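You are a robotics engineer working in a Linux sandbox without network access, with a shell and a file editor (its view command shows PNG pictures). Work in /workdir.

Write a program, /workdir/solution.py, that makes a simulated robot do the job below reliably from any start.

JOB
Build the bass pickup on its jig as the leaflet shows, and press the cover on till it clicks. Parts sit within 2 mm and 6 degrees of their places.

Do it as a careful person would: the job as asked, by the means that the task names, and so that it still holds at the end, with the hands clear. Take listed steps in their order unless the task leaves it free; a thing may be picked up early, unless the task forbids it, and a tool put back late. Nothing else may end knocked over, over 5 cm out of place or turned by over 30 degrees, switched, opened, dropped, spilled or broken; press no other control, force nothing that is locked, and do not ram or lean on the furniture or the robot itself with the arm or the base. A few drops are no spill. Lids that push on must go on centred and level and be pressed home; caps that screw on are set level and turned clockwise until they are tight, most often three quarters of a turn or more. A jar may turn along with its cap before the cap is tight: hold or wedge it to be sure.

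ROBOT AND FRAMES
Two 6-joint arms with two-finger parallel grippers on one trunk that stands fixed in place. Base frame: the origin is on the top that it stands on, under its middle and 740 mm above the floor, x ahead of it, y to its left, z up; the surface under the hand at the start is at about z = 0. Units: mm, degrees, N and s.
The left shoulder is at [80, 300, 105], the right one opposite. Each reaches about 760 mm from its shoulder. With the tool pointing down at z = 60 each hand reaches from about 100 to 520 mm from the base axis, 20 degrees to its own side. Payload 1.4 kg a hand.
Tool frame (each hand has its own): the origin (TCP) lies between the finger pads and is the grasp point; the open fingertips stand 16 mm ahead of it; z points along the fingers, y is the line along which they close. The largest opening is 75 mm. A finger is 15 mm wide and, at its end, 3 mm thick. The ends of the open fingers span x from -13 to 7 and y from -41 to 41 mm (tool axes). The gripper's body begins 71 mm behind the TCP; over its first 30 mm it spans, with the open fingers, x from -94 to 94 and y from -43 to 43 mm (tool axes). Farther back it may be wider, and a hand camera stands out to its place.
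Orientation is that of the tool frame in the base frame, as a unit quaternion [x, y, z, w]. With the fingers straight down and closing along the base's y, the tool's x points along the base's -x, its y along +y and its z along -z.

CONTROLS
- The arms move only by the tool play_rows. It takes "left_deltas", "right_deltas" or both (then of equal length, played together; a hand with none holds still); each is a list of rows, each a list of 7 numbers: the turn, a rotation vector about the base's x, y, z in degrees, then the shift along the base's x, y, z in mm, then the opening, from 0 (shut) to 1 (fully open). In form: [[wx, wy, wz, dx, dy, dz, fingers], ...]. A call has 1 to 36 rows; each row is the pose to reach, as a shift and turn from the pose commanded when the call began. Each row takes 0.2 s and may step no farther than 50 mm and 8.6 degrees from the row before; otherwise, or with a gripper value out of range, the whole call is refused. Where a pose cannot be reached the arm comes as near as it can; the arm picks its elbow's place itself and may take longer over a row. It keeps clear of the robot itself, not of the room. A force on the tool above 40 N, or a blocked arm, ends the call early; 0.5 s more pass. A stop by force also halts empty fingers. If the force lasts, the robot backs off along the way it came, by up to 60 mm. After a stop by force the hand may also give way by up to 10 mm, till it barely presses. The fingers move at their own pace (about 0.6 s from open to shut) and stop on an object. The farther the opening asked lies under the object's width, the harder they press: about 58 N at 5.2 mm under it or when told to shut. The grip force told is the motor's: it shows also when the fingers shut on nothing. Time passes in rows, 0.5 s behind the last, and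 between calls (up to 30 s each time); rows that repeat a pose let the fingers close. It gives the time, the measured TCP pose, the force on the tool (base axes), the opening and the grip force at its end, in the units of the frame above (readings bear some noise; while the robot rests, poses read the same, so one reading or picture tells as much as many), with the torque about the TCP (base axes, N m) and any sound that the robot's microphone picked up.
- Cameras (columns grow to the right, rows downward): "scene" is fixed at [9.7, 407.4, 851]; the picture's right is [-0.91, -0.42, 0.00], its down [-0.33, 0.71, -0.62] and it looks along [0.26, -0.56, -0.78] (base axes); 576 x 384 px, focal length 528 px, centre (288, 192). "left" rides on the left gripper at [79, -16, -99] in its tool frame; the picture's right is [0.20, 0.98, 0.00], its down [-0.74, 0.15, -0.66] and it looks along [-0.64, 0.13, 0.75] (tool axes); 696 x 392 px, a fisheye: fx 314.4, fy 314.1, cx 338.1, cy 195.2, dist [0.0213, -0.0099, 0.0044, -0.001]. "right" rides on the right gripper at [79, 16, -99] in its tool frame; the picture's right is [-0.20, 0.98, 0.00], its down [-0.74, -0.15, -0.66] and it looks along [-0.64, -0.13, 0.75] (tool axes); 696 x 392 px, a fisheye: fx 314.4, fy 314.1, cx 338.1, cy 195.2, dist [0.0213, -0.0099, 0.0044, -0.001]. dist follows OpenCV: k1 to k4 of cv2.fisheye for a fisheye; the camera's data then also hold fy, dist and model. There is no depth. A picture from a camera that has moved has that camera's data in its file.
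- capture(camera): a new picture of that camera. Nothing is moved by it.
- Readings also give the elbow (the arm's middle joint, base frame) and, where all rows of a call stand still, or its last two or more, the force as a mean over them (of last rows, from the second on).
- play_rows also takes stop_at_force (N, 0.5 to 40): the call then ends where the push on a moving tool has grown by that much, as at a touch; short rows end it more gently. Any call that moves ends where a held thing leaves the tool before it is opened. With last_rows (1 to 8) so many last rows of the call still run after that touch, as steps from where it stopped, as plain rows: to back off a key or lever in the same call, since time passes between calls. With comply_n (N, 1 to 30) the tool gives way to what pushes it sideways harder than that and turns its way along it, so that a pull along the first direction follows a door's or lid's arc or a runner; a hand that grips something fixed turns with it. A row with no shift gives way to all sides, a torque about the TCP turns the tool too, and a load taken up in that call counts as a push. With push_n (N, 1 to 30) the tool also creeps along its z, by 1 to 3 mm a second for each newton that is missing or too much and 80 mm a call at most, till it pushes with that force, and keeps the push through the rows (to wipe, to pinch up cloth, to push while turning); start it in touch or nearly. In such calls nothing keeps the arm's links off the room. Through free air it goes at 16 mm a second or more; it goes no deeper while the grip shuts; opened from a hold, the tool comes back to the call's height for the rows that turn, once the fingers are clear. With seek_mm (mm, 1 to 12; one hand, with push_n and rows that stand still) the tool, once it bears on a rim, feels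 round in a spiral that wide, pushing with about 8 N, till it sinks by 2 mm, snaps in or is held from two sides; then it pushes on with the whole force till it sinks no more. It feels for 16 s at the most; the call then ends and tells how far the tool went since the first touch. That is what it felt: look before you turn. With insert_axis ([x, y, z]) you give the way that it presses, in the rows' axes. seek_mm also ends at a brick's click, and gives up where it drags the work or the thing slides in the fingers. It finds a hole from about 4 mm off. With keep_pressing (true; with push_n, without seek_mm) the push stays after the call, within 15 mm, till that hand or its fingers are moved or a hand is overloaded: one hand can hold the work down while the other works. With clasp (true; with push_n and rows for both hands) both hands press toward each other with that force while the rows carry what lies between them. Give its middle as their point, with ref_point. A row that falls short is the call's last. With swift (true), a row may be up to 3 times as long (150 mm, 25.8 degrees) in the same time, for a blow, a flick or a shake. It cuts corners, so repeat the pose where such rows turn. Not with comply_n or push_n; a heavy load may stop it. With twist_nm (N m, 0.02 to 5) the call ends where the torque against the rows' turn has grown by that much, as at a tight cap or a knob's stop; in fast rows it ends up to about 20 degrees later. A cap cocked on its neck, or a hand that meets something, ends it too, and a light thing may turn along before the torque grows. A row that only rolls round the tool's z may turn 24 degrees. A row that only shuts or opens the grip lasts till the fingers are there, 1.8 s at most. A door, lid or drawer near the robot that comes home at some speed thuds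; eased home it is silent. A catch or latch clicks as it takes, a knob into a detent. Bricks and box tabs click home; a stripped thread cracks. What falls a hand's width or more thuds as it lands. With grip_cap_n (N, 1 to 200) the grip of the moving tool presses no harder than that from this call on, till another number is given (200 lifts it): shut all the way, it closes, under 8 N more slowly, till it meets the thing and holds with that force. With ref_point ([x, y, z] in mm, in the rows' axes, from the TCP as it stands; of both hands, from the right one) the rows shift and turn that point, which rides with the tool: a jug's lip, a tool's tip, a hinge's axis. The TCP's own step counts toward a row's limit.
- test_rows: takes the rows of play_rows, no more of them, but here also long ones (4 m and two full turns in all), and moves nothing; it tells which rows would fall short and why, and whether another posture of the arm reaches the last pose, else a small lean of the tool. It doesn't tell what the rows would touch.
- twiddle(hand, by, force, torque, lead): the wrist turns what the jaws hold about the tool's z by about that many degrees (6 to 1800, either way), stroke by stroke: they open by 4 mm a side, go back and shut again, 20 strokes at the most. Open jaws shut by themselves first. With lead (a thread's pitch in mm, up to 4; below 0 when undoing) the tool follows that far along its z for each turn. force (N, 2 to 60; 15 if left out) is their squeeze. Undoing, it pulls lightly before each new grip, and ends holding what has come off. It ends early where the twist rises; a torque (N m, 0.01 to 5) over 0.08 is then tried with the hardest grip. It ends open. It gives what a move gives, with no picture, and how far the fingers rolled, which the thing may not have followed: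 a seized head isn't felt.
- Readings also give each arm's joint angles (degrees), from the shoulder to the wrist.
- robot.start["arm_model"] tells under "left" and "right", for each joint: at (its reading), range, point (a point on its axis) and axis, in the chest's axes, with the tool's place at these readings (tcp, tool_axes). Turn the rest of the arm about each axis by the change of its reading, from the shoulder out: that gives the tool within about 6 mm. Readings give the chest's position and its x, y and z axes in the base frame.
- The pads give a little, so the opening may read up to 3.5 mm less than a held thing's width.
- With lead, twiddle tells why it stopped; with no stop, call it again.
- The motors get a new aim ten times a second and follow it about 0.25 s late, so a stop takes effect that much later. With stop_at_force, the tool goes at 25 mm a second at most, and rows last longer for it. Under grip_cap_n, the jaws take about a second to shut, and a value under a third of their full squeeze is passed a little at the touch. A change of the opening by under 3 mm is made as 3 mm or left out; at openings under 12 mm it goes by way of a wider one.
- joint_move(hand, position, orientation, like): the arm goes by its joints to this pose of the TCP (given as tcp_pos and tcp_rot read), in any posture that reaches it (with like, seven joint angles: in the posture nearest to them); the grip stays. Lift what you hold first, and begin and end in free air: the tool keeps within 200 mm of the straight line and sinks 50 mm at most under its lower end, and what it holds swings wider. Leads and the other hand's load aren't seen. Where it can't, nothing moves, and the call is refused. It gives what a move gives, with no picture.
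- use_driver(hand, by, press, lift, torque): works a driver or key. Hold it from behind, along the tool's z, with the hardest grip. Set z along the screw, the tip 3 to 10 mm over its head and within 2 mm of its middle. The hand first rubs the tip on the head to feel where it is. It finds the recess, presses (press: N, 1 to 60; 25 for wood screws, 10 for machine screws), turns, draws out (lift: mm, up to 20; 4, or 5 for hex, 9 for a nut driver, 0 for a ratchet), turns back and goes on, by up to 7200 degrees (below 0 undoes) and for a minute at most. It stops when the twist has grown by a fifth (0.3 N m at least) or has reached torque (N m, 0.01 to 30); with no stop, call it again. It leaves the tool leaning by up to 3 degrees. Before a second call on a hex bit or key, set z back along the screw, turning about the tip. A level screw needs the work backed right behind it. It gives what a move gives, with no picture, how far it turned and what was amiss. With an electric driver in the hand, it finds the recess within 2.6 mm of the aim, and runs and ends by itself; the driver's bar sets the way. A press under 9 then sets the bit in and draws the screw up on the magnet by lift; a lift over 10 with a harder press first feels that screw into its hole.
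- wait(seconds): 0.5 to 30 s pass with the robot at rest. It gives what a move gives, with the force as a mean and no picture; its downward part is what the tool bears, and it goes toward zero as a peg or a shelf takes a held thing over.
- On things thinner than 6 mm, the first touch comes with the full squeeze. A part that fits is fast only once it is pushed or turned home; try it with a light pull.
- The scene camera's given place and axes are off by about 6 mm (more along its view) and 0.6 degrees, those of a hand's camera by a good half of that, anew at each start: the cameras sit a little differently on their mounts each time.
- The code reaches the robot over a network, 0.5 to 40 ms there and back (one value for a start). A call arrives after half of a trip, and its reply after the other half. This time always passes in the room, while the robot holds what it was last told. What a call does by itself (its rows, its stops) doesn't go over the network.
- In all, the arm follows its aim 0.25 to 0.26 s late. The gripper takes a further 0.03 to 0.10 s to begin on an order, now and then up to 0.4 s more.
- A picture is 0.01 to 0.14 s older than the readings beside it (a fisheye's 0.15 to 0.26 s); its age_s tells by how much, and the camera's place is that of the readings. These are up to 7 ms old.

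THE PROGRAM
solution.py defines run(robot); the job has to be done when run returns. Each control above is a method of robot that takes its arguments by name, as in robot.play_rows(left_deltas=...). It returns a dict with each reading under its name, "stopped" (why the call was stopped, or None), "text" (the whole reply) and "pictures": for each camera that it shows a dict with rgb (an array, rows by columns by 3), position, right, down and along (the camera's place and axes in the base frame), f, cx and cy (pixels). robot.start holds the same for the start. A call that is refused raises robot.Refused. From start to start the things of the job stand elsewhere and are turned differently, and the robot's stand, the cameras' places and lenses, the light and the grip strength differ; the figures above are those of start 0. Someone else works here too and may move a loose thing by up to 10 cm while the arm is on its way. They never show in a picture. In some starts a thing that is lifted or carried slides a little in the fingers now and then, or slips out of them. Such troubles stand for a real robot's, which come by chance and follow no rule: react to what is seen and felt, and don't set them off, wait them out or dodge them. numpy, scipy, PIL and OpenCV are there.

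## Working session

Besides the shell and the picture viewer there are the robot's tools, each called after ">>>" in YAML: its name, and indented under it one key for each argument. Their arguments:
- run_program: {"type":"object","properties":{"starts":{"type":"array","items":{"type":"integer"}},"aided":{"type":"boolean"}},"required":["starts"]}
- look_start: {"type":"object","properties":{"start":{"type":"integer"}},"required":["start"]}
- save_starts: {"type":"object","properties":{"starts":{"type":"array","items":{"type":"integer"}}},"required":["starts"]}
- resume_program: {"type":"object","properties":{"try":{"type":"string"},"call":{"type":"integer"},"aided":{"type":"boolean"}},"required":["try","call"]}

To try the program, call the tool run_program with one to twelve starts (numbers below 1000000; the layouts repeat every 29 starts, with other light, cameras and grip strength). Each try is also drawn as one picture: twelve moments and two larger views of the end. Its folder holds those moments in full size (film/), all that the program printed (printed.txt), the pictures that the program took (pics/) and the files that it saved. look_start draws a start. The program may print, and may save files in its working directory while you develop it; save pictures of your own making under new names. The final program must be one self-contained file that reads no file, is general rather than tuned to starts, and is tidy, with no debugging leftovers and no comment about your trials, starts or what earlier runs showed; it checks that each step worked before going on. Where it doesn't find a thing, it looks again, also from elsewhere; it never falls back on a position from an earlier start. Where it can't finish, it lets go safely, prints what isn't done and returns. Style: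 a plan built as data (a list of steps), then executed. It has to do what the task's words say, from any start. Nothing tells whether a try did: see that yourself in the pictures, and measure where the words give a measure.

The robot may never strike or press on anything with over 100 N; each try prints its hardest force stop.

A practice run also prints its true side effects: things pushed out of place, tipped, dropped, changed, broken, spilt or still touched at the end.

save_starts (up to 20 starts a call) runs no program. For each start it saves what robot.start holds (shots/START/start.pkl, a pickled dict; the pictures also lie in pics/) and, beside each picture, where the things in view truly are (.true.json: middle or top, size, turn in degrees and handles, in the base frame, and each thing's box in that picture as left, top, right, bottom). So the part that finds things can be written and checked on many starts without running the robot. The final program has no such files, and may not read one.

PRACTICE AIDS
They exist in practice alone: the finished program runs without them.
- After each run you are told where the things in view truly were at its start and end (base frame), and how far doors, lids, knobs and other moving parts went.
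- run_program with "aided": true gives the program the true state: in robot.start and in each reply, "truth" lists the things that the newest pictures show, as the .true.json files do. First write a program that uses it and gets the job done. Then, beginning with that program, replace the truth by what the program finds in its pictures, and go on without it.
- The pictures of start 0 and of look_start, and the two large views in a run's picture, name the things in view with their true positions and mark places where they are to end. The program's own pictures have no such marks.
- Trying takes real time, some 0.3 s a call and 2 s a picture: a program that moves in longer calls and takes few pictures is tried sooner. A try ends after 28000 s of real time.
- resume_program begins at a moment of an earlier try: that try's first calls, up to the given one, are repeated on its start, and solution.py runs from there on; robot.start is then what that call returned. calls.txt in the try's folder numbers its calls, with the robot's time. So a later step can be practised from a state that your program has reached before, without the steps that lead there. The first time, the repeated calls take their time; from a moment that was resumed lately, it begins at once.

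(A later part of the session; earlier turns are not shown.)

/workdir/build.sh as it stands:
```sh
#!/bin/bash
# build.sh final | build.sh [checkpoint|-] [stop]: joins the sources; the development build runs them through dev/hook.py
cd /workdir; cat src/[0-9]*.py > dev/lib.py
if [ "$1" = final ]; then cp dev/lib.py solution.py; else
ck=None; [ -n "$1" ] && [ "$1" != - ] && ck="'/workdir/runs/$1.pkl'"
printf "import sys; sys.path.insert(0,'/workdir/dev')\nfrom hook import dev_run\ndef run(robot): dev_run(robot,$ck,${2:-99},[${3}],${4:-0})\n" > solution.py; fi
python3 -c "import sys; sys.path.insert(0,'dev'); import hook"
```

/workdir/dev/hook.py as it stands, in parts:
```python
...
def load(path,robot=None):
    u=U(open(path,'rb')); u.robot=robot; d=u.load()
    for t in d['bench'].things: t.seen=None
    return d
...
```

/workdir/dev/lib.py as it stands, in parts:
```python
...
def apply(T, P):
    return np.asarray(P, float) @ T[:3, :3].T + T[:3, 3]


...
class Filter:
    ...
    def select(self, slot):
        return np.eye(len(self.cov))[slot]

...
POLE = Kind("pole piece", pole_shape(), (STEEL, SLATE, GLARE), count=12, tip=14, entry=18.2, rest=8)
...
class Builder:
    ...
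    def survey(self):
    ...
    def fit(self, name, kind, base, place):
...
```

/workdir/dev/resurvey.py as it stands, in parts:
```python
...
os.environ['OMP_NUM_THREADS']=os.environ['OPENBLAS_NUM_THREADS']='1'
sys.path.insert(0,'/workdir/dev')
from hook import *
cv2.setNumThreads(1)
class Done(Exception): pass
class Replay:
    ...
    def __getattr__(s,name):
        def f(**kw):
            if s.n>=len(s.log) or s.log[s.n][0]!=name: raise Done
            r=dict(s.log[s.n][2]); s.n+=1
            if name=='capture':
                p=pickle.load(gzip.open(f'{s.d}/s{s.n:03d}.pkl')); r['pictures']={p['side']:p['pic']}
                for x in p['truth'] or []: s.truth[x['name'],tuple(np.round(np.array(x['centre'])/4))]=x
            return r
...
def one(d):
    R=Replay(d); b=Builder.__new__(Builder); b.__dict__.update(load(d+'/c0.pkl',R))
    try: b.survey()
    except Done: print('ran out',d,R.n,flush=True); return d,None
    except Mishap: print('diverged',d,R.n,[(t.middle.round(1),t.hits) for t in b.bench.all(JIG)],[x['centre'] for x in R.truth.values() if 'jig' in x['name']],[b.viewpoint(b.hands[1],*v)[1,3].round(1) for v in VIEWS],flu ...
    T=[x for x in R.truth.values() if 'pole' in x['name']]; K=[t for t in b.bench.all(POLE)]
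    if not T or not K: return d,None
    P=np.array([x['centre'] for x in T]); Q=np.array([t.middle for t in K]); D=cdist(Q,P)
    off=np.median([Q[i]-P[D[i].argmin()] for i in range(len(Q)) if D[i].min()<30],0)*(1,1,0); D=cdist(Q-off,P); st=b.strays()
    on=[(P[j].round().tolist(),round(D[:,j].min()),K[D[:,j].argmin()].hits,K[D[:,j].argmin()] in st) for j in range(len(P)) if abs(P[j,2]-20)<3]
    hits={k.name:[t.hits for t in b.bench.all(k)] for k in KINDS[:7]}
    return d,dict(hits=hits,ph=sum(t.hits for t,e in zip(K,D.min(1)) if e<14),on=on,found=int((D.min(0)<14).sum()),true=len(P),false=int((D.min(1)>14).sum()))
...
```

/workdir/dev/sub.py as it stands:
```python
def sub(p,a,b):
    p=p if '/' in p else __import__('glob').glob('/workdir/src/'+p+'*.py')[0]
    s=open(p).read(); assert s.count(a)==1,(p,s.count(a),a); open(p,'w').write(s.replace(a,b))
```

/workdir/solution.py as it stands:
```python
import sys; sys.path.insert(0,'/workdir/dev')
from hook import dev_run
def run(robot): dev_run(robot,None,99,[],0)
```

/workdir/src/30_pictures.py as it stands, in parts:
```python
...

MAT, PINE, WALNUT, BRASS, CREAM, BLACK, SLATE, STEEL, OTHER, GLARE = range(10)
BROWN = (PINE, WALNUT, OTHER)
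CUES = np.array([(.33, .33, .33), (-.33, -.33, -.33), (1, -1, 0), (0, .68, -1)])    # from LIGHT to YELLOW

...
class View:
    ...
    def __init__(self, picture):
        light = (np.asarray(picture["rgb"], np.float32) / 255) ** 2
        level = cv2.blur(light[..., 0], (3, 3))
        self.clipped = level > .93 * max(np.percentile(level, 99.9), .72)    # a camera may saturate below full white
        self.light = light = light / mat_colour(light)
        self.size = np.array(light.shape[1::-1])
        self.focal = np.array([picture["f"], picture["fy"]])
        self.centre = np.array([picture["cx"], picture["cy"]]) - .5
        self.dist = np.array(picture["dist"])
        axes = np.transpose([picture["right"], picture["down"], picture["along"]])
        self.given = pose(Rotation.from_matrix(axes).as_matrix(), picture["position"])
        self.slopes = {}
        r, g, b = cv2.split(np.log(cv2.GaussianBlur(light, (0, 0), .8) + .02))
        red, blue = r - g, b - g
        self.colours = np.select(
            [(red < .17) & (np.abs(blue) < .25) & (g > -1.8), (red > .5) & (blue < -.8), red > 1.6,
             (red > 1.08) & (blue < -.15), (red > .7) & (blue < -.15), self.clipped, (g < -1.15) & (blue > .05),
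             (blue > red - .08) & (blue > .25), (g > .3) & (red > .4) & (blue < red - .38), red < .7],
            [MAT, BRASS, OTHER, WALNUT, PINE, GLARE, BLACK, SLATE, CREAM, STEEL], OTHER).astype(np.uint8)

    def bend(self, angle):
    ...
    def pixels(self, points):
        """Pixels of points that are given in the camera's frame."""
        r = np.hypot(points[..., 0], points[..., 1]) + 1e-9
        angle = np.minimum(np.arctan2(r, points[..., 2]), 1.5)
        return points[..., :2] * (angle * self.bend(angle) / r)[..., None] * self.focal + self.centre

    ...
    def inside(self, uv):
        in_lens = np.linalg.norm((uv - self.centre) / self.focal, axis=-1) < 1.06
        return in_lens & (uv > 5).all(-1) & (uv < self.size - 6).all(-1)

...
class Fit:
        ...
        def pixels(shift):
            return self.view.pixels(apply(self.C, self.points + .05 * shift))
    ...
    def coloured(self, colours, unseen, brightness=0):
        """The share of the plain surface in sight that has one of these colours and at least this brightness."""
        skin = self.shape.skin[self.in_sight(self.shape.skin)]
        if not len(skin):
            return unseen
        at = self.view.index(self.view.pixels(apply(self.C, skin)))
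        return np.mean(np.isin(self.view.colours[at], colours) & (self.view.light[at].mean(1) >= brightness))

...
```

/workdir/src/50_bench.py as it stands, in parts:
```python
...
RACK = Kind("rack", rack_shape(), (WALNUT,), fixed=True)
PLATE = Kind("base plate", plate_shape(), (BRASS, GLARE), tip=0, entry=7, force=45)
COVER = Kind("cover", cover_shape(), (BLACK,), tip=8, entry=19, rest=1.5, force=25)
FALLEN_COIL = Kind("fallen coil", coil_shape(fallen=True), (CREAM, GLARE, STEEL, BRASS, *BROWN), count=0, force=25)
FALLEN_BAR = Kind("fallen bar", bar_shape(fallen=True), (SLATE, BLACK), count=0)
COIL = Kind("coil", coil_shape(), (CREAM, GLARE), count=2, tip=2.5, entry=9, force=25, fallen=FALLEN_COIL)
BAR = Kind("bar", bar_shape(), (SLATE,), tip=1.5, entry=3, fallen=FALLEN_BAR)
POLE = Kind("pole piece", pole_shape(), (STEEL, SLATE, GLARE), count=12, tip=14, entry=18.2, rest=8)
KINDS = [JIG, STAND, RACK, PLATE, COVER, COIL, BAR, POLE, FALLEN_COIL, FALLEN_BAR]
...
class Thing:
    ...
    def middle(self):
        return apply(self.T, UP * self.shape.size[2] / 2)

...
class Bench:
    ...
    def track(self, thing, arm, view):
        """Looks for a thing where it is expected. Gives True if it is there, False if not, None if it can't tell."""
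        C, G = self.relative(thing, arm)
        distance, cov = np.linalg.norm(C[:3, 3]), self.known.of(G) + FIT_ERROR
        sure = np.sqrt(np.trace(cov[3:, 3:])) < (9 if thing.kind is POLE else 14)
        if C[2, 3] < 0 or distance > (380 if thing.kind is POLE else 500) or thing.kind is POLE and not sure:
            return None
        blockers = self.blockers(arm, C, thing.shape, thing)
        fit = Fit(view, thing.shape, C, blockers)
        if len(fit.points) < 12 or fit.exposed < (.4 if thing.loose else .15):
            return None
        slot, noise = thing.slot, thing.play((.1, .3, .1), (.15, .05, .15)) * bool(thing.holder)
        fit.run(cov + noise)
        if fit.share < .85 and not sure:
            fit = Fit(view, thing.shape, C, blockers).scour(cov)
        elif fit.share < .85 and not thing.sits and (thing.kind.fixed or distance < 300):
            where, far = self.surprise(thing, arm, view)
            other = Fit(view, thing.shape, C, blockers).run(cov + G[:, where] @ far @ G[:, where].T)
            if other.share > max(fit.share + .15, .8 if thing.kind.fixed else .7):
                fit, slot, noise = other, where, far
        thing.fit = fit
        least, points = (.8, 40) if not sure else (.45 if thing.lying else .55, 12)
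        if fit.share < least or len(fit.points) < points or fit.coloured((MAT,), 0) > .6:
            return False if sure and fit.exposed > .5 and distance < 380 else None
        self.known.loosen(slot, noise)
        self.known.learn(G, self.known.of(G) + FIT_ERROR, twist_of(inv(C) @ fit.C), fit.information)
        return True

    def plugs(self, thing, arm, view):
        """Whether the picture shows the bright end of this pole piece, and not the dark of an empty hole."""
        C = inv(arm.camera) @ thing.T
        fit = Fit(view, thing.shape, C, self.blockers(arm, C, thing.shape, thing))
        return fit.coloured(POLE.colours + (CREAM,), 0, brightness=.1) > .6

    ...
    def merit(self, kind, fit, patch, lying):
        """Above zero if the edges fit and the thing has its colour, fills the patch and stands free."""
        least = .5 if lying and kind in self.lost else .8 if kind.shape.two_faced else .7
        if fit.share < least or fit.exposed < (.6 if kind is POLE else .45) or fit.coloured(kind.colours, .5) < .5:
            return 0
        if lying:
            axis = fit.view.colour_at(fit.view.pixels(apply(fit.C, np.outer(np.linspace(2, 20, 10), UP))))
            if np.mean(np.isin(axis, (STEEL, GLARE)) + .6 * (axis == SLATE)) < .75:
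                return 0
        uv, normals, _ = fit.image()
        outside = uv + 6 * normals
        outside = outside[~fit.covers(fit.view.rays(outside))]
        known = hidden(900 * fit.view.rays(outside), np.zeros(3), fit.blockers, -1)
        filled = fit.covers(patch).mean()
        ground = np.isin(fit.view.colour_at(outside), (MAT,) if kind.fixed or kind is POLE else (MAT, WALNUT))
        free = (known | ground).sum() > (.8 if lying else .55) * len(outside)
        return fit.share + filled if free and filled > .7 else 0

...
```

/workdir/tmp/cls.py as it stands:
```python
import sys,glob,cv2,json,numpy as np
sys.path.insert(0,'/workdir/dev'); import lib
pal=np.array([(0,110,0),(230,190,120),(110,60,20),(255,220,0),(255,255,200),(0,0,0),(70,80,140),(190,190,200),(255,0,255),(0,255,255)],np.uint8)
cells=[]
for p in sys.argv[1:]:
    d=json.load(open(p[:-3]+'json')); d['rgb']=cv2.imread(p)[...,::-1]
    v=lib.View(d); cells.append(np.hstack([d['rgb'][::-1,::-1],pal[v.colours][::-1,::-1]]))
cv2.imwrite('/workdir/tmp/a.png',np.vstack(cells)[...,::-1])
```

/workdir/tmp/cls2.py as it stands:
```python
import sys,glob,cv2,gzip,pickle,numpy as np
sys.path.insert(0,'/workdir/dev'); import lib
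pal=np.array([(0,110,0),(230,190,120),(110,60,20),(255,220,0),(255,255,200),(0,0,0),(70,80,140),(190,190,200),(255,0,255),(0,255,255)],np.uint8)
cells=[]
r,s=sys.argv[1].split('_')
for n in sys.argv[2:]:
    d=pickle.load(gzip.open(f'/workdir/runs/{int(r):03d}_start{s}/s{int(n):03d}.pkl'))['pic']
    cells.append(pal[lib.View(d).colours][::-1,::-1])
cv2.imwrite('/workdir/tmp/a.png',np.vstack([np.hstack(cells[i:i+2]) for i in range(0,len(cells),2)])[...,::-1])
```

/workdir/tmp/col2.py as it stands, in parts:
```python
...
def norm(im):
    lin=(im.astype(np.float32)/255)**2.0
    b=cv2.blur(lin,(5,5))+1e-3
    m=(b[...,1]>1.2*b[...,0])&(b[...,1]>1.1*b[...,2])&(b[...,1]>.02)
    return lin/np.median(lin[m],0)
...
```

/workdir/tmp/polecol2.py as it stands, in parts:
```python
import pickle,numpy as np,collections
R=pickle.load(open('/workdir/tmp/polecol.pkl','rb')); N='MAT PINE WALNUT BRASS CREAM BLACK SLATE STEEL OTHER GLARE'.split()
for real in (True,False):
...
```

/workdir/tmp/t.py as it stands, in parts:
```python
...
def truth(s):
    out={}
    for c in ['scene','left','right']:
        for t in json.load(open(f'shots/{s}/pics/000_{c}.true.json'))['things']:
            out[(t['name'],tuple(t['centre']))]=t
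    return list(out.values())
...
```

```bash
cd /workdir; python3 - <<'E'
import sys; sys.path.insert(0,'dev')
from sub import sub
sub('30','''MAT, PINE, WALNUT, BRASS, CREAM, BLACK, SLATE, STEEL, OTHER, GLARE = range(10)
BROWN = (PINE, WALNUT, OTHER)
''','''# Of what is too bright for the camera, a glint is white and glare is tinted.
MAT, PINE, WALNUT, BRASS, CREAM, BLACK, SLATE, STEEL, OTHER, GLARE, GLINT = range(11)
BROWN, BRIGHT = (PINE, WALNUT, OTHER), (GLARE, GLINT)
''')
sub('30','''             (red > 1.08) & (blue < -.15), (red > .7) & (blue < -.15), self.clipped, (g < -1.15) & (blue > .05),
             (blue > red - .08) & (blue > .25), (g > .3) & (red > .4) & (blue < red - .38), red < .7],
            [MAT, BRASS, OTHER, WALNUT, PINE, GLARE, BLACK, SLATE, CREAM, STEEL], OTHER).astype(np.uint8)
''','''             (red > 1.08) & (blue < -.15), (red > .7) & (blue < -.15), self.clipped & (blue > .1), self.clipped,
             (g < -1.15) & (blue > .05), (blue > red - .08) & (blue > .25),
             (g > .3) & (red > .4) & (blue < red - .38), red < .7],
            [MAT, BRASS, OTHER, WALNUT, PINE, GLINT, GLARE, BLACK, SLATE, CREAM, STEEL], OTHER).astype(np.uint8)
''')
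sub('50','(BRASS, GLARE), tip=0','(BRASS, *BRIGHT), tip=0')
sub('50','(CREAM, GLARE, STEEL, BRASS, *BROWN), count=0','(CREAM, STEEL, BRASS, *BRIGHT, *BROWN), count=0')
sub('50','(CREAM, GLARE), count=2','(CREAM, *BRIGHT), count=2')
sub('50','(STEEL, SLATE, GLARE), count=12','(STEEL, SLATE, GLINT), count=12')
sub('50','POLE.colours + (CREAM,), 0','POLE.colours + (CREAM, GLARE), 0')
sub('50','np.isin(axis, (STEEL, GLARE))','np.isin(axis, (STEEL, GLINT))')
sub('50','''            return False if sure and fit.exposed > .5 and distance < 380 else None
''','''            return False if sure and fit.exposed > .5 and distance < 380 else None
        if thing.kind is POLE and thing.loose and fit.coloured((*BROWN, BRASS, GLARE), 0) > .6:
            return None    # the grain of wood can pass for its outline
''')
sub('dev/resurvey.py',"try: b.survey()\n","try: b.survey()\n") 
E
sed -i 's/(255,0,255),(0,255,255)\]/(255,0,255),(0,255,255),(255,255,255)]/' tmp/cls.py tmp/cls2.py
./build.sh - 99; awk 'length>120{print FILENAME": "FNR}' src/*.py; grep -n "GLARE\|GLINT\|BRIGHT" src/*.py | cut -c1-150; time python3 dev/resurvey.py 032 033 034 035 038 039 041 2>&1 | cut -c1-200
```

```text
src/30_pictures.py:6:MAT, PINE, WALNUT, BRASS, CREAM, BLACK, SLATE, STEEL, OTHER, GLARE, GLINT = range(11)
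src/30_pictures.py:7:BROWN, BRIGHT = (PINE, WALNUT, OTHER), (GLARE, GLINT)
src/30_pictures.py:42:            [MAT, BRASS, OTHER, WALNUT, PINE, GLINT, GLARE, BLACK, SLATE, CREAM, STEEL], OTHER).astype(np.uint8)
src/50_bench.py:22:PLATE = Kind("base plate", plate_shape(), (BRASS, *BRIGHT), tip=0, entry=7, force=45)
src/50_bench.py:24:FALLEN_COIL = Kind("fallen coil", coil_shape(fallen=True), (CREAM, STEEL, BRASS, *BRIGHT, *BROWN), count=0, force=25)
src/50_bench.py:26:COIL = Kind("coil", coil_shape(), (CREAM, *BRIGHT), count=2, tip=2.5, entry=9, force=25, fallen=FALLEN_COIL)
src/50_bench.py:28:POLE = Kind("pole piece", pole_shape(), (STEEL, SLATE, GLINT), count=12, tip=14, entry=18.2, rest=8)
src/50_bench.py:310:        if thing.kind is POLE and thing.loose and fit.coloured((*BROWN, BRASS, GLARE), 0) > .6:
src/50_bench.py:320:        return fit.coloured(POLE.colours + (CREAM, GLARE), 0, brightness=.1) > .6
src/50_bench.py:452:            if np.mean(np.isin(axis, (STEEL, GLINT)) + .6 * (axis == SLATE)) < .75:
diverged /workdir/runs/033_start129 26 [(array([337.9, 165.5,   9.5]), 6)] [] [np.float64(-270.1), np.float64(-178.2), np.float64(-131.5), np.float64(18.8), np.float64(-47.2), np.float64(-160.5), np.f
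diverged /workdir/runs/035_start150 38 [(array([322.8,  44.9,   9.6]), 12)] [] [np.float64(-270.1), np.float64(-178.2), np.float64(-131.5), np.float64(18.8), np.float64(-47.2), np.float64(-160.5), np.
032_start136 ([266.0, 321.0, 20.0], 1, 3, True)
033_start123 ([302.0, -161.0, 20.0], 0, 3, True)
033_start136 ([266.0, 321.0, 20.0], 1, 3, True)
39 surveys; on the jig 25 missed 0 ; all ('true', 312) ('found', 294) ('false', 11) ('ph', 1520)
jig hits 412 weak []
stand hits 342 weak [('034_143', [])]
rack hits 293 weak []
base plate hits 285 weak []
cover hits 328 weak []
coil hits 509 weak [('032_113', [8]), ('032_117', [9]), ('033_117', [9]), ('033_125', [9]), ('034_141', [5]), ('034_142', [8]), ('034_146', [8])]
bar hits 300 weak []
real	4m17.554s
user	7m21.110s
sys	0m1.617s
```

```bash
cd /workdir; python3 - <<'E'
import sys; sys.path.insert(0,'dev')
from sub import sub
sub('dev/resurvey.py',"r['pictures']={p['side']:p['pic']}","r['pictures']={p['side']:spoil(p['pic'])}")
sub('dev/resurvey.py',"class Done(",'''def spoil(pic):
    m=os.environ.get('SPOIL')
    if not m: return pic
    x=(pic['rgb'].astype(np.float32)/255)**2.2
    x=x*np.float32(dict(warm=(1.3,1,.75),cool=(.77,1,1.3),bright=(1.5,)*3,dark=(.45,)*3).get(m,(1,1,1)))
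    x=np.clip(x,0,1)**(1/2.2)*255
    if m=='blur': x=cv2.GaussianBlur(x,(0,0),.7)
    if m in('dark','grain'): x=x+np.random.default_rng(0).normal(0,2 if m=='dark' else 4,x.shape)
    return dict(pic,rgb=x.round().clip(0,255).astype(np.uint8))
class Done(''')
E
for m in "" warm cool bright dark blur grain; do echo "== $m"; SPOIL=$m python3 dev/resurvey.py 034 2>&1 | cut -c1-170 | grep -v "^stand\|^rack" | tr '\n' ';' | sed 's/hits //g; s/weak \[\]//g'; echo; done
```

```text
== 
8 surveys; on the jig 5 missed 0 ; all ('true', 64) ('found', 62) ('false', 2) ('ph', 326);jig 84 ;base plate 66 ;cover 57 ;coil 90 weak [('034_141', [5]), ('034_142', [8]), ('034_146', [8])];bar 67 ;
== warm
diverged /workdir/runs/034_start144 16 [(array([334.9, -43.3,   9.7]), 5)] [] [np.float64(-270.1), np.float64(-178.2), np.float64(-131.5), np.float64(18.8), np.float64(-4;7 surveys; on the jig 5 missed 0 ; all ('true', 56) ('found', 55) ('false', 5) ('ph', 293);jig 68 ;base plate 55 ;cover 48 ;coil 58 weak [('034_141', [4]), ('034_142', []), ('034_146', [8])];bar 58 ;
== cool
8 surveys; on the jig 5 missed 0 ; all ('true', 64) ('found', 63) ('false', 1) ('ph', 329);jig 84 ;base plate 66 ;cover 56 ;coil 90 weak [('034_141', [5]), ('034_142', [8]), ('034_146', [8])];bar 67 ;
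== bright
8 surveys; on the jig 5 missed 0 ; all ('true', 64) ('found', 63) ('false', 2) ('ph', 331);jig 80 ;base plate 66 ;cover 57 ;coil 86 weak [('034_141', [5]), ('034_142', [8]), ('034_146', [8])];bar 67 ;
== dark
8 surveys; on the jig 5 missed 0 ; all ('true', 64) ('found', 63) ('false', 22) ('ph', 325);jig 84 ;base plate 66 ;cover 56 ;coil 78 weak [('034_140', [10]), ('034_141', [3]), ('034_142', [8]), ('034_146', [8])];bar 64 ;
== blur
diverged /workdir/runs/034_start146 14 [] [] [np.float64(-270.1), np.float64(-178.2), np.float64(-131.5), np.float64(18.8), np.float64(-47.2), np.float64(-160.5), np.floa;7 surveys; on the jig 5 missed 0 ; all ('true', 56) ('found', 54) ('false', 0) ('ph', 283);jig 74 ;base plate 61 ;cover 51 ;coil 75 weak [('034_141', [5]), ('034_142', [8])];bar 51 ;
== grain
8 surveys; on the jig 5 missed 0 ; all ('true', 64) ('found', 63) ('false', 24) ('ph', 319);jig 84 ;base plate 66 ;cover 56 ;coil 89 weak [('034_141', [5]), ('034_142', [8]), ('034_146', [8])];bar 68 ;
```

```bash
cd /workdir; cat > tmp/stress.py <<'E'
import sys,os
sys.path.insert(0,'/workdir/dev')
from resurvey import *
pal=np.array([(0,110,0),(230,190,120),(110,60,20),(255,220,0),(255,255,200),(0,0,0),(70,80,140),(190,190,200),(255,0,255),(0,255,255),(255,255,255)],np.uint8)
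d=glob.glob('/workdir/runs/'+sys.argv[1].replace('_','_start'))[0]; what=sys.argv[2]
R=Replay(d); b=Builder.__new__(Builder); b.__dict__.update(load(d+'/c0.pkl',R)); cells=[]
look=b.look
def spy(h):
    before=set(b.bench.things); v=look(h); p=pickle.load(gzip.open(f'{d}/s{R.n:03d}.pkl')); rgb=spoil(p['pic'])['rgb']
    if what=='coil':
        for x in p['truth']:
            if 'coil' in x['name']:
                u=v.pixels(apply(inv(h.camera),np.array(x['centre'])))
                if v.inside(u): crop(rgb,v,u)
    else:
        P=np.array([x['centre'] for x in R.truth.values() if 'pole' in x['name']]).reshape(-1,3)
        for t in b.bench.all(POLE):
            if t not in before and (not len(P) or np.linalg.norm(P-t.middle,axis=1).min()>25): crop(rgb,v,v.pixels(apply(inv(h.camera),t.middle))); print(R.n,t.middle.round(),t.lying,round(t.fit.share,2))
    return v
def crop(rgb,v,u):
    c=[cv2.resize(cv2.getRectSubPix(im,(110,110),tuple(map(float,u))),None,fx=1.6,fy=1.6,interpolation=0) for im in (rgb,pal[v.colours])]; cells.append(np.hstack(c))
b.look=spy
try: b.survey()
except (Done,Mishap): pass
print([(t.middle.round().tolist(),t.hits) for t in b.bench.all(POLE)])
cells=cells[:12]
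while len(cells)%4: cells.append(cells[0]*0)
cv2.imwrite('/workdir/tmp/'+sys.argv[3],np.vstack([np.hstack(cells[i:i+4]) for i in range(0,len(cells),4)])[...,::-1])
E
SPOIL=warm python3 tmp/stress.py 034_142 coil c1.png & SPOIL=grain python3 tmp/stress.py 034_144 pole c2.png; wait; SPOIL=dark python3 tmp/stress.py 034_140 pole c3.png; python3 -c "
import cv2,numpy as np
cv2.imwrite('/workdir/tmp/a.png',np.vstack([x for x in (cv2.imread(f'/workdir/tmp/c{i}.png') for i in (1,2,3)) if x is not None]))"
```

```text
1 [372.  94.  11.] False 0.78
3 [165. 136.  11.] False 0.71
3 [341.  69.  11.] False 0.83
3 [353.  91.  13.] False 0.77
9 [ 258. -156.   18.] False 0.8
13 [362.  65.  11.] False 0.84
15 [379.  80.   7.] True 0.94
21 [ 266. -296.   14.] True 0.75
21 [ 268. -276.   12.] True 0.84
23 [ 102. -201.    5.] True 0.94
23 [119.  38.  11.] False 0.79
[([181.0, 131.0, 11.0], 5), ([140.0, -134.0, 11.0], 4), ([249.0, -69.0, 11.0], 6), ([382.0, -165.0, 11.0], 5), ([420.0, -224.0, 11.0], 6), ([268.0, -297.0, 12.0], 2), ([267.0, -276.0, 12.0], 1), ([102.0, -201.0, 5.0], 1), ([431.0, -148.0, 11.0], 3), ([526.0, -140.0, 11.0], 2), ([466.0, -54.0, 11.0], 1), ([495.0, -197.0, 11.0], 2)]
[([410.0, 85.0, 11.0], 7), ([203.0, 202.0, 11.0], 5), ([242.0, 239.0, 11.0], 4), ([407.0, 227.0, 11.0], 7), ([152.0, 189.0, 11.0], 4), ([440.0, -70.0, 11.0], 3), ([425.0, 18.0, 11.0], 3), ([267.0, -136.0, 11.0], 5), ([251.0, 1.0, 5.0], 1)]
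3 [213.  15.  11.] False 0.71
19 [ 394. -454.   11.] False 0.8
23 [  97. -206.   11.] False 0.82
[([414.0, 37.0, 11.0], 6), ([223.0, 7.0, 11.0], 8), ([316.0, 20.0, 20.0], 9), ([174.0, -100.0, 11.0], 4), ([369.0, -96.0, 20.0], 8), ([414.0, -133.0, 11.0], 5), ([425.0, -285.0, 11.0], 8), ([322.0, -349.0, 11.0], 3), ([97.0, -205.0, 11.0], 1), ([348.0, -163.0, 11.0], 4)]
```

View /workdir/tmp/a.png

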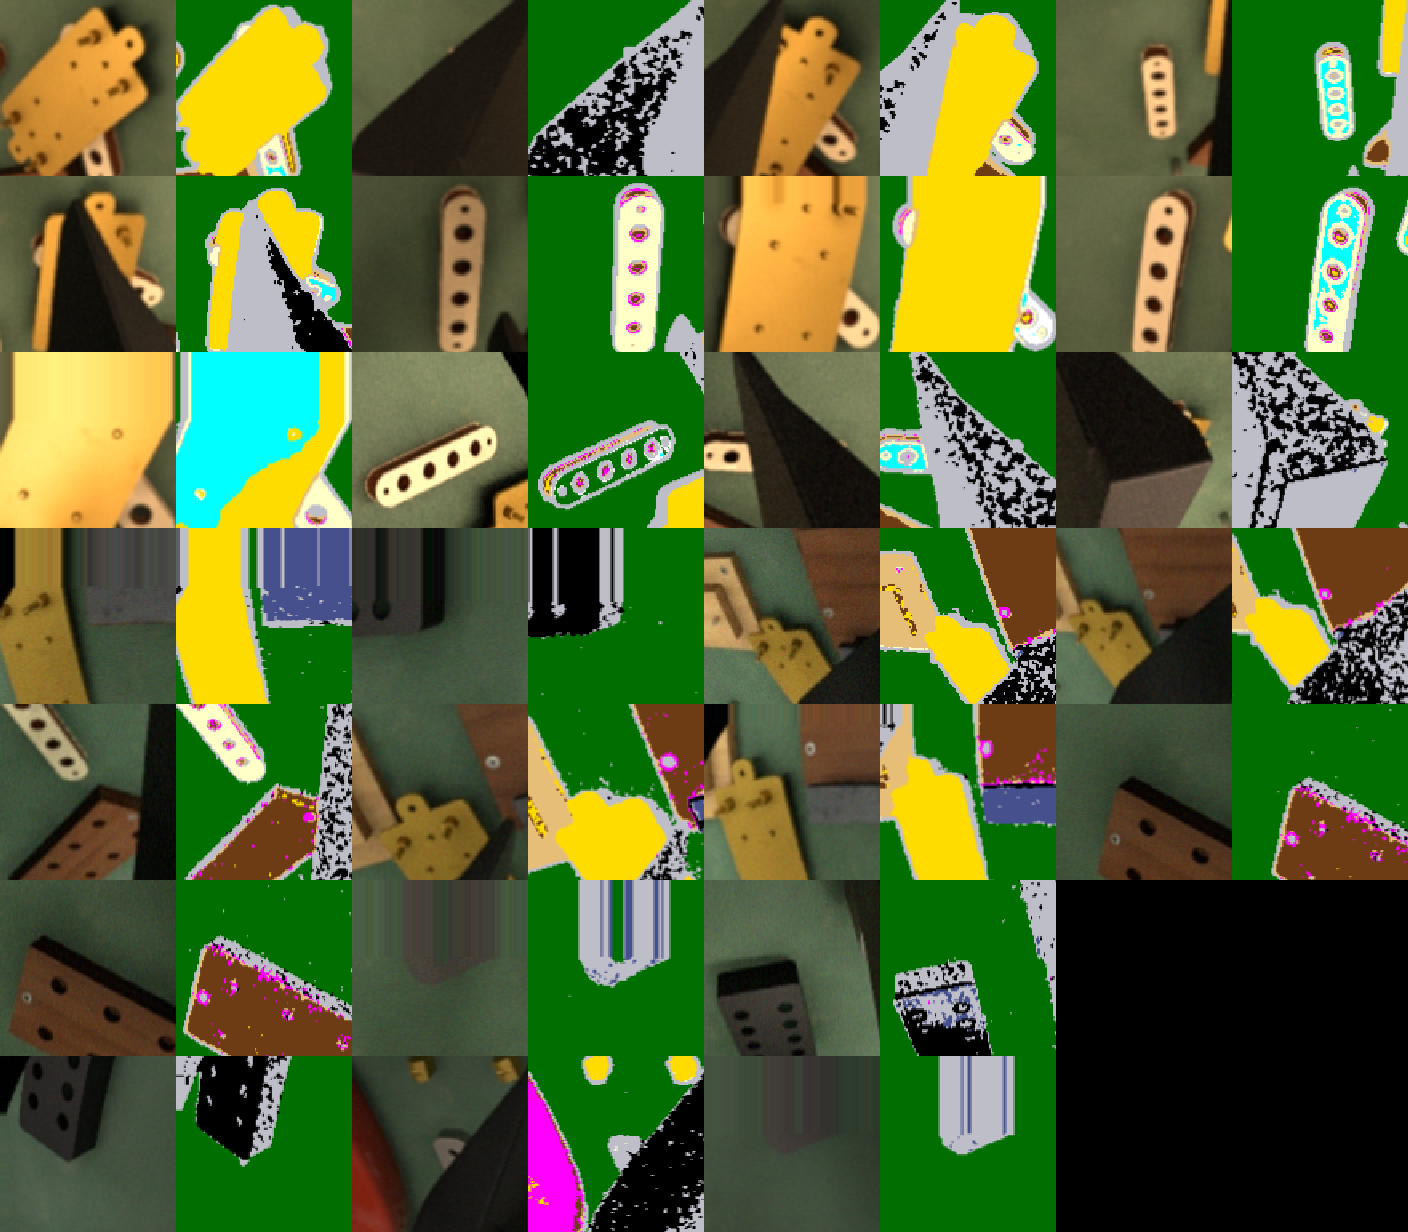

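```bash
cd /workdir; python3 - <<'E'
import sys; sys.path.insert(0,'dev')
from sub import sub
sub('30','''        self.colours = np.select(
            [(red < .17) & (np.abs(blue) < .25) & (g > -1.8), (red > .5) & (blue < -.8), red > 1.6,
             (red > 1.08) & (blue < -.15), (red > .7) & (blue < -.15), self.clipped & (blue > .1), self.clipped,
             (g < -1.15) & (blue > .05), (blue > red - .08) & (blue > .25),
             (g > .3) & (red > .4) & (blue < red - .38), red < .7],
            [MAT, BRASS, OTHER, WALNUT, PINE, GLINT, GLARE, BLACK, SLATE, CREAM, STEEL], OTHER).astype(np.uint8)
''','''        rules = {MAT: (red < .17) & (np.abs(blue) < .25) & (g > -1.8) & ~self.clipped,
                 BRASS: (red > .5) & (blue < -.8),
                 OTHER: red > 1.6,
                 WALNUT: (red > 1.08) & (blue < -.15),
                 PINE: (red > .7) & (blue < -.15),
                 GLINT: self.clipped & (blue > .1),
                 GLARE: self.clipped,
                 BLACK: (g < -1.15) & (blue > .05),
                 SLATE: (blue > red - .08) & (blue > .25),
                 CREAM: (g > .3) & (red > .4) & (blue < red - .38),
                 STEEL: red < .7}
        self.colours = np.select(list(rules.values()), list(rules), OTHER).astype(np.uint8)
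''')
E
./build.sh - 99; for m in "" warm bright; do echo "== $m"; SPOIL=$m python3 dev/resurvey.py 034 041 2>&1 | cut -c1-170 | grep -v "^stand\|^rack" | tr '\n' ';' | sed 's/hits //g; s/weak \[\]//g'; echo; done; ./build.sh final; cp -r src src_042; python3 -m pyflakes solution.py 2>&1 | head; awk 'length>120' solution.py | wc -l
```

```text
== 
9 surveys; on the jig 5 missed 0 ; all ('true', 72) ('found', 70) ('false', 2) ('ph', 362);jig 96 ;base plate 74 ;cover 67 ;coil 104 weak [('034_141', [5]), ('034_142', [8]), ('034_146', [8])];bar 76 ;
== warm
diverged /workdir/runs/034_start144 16 [(array([334.9, -43.3,   9.7]), 5)] [] [np.float64(-270.1), np.float64(-178.2), np.float64(-131.5), np.float64(18.8), np.float64(-4;8 surveys; on the jig 5 missed 0 ; all ('true', 64) ('found', 63) ('false', 3) ('ph', 330);jig 80 ;base plate 63 ;cover 58 ;coil 90 weak [('034_141', [5]), ('034_142', [8]), ('034_146', [8])];bar 67 ;
== bright
9 surveys; on the jig 5 missed 0 ; all ('true', 72) ('found', 71) ('false', 2) ('ph', 368);jig 92 ;base plate 74 ;cover 67 ;coil 100 weak [('034_141', [5]), ('034_142', [8]), ('034_146', [8])];bar 76 ;
python3.13: No module named pyflakes
0
```

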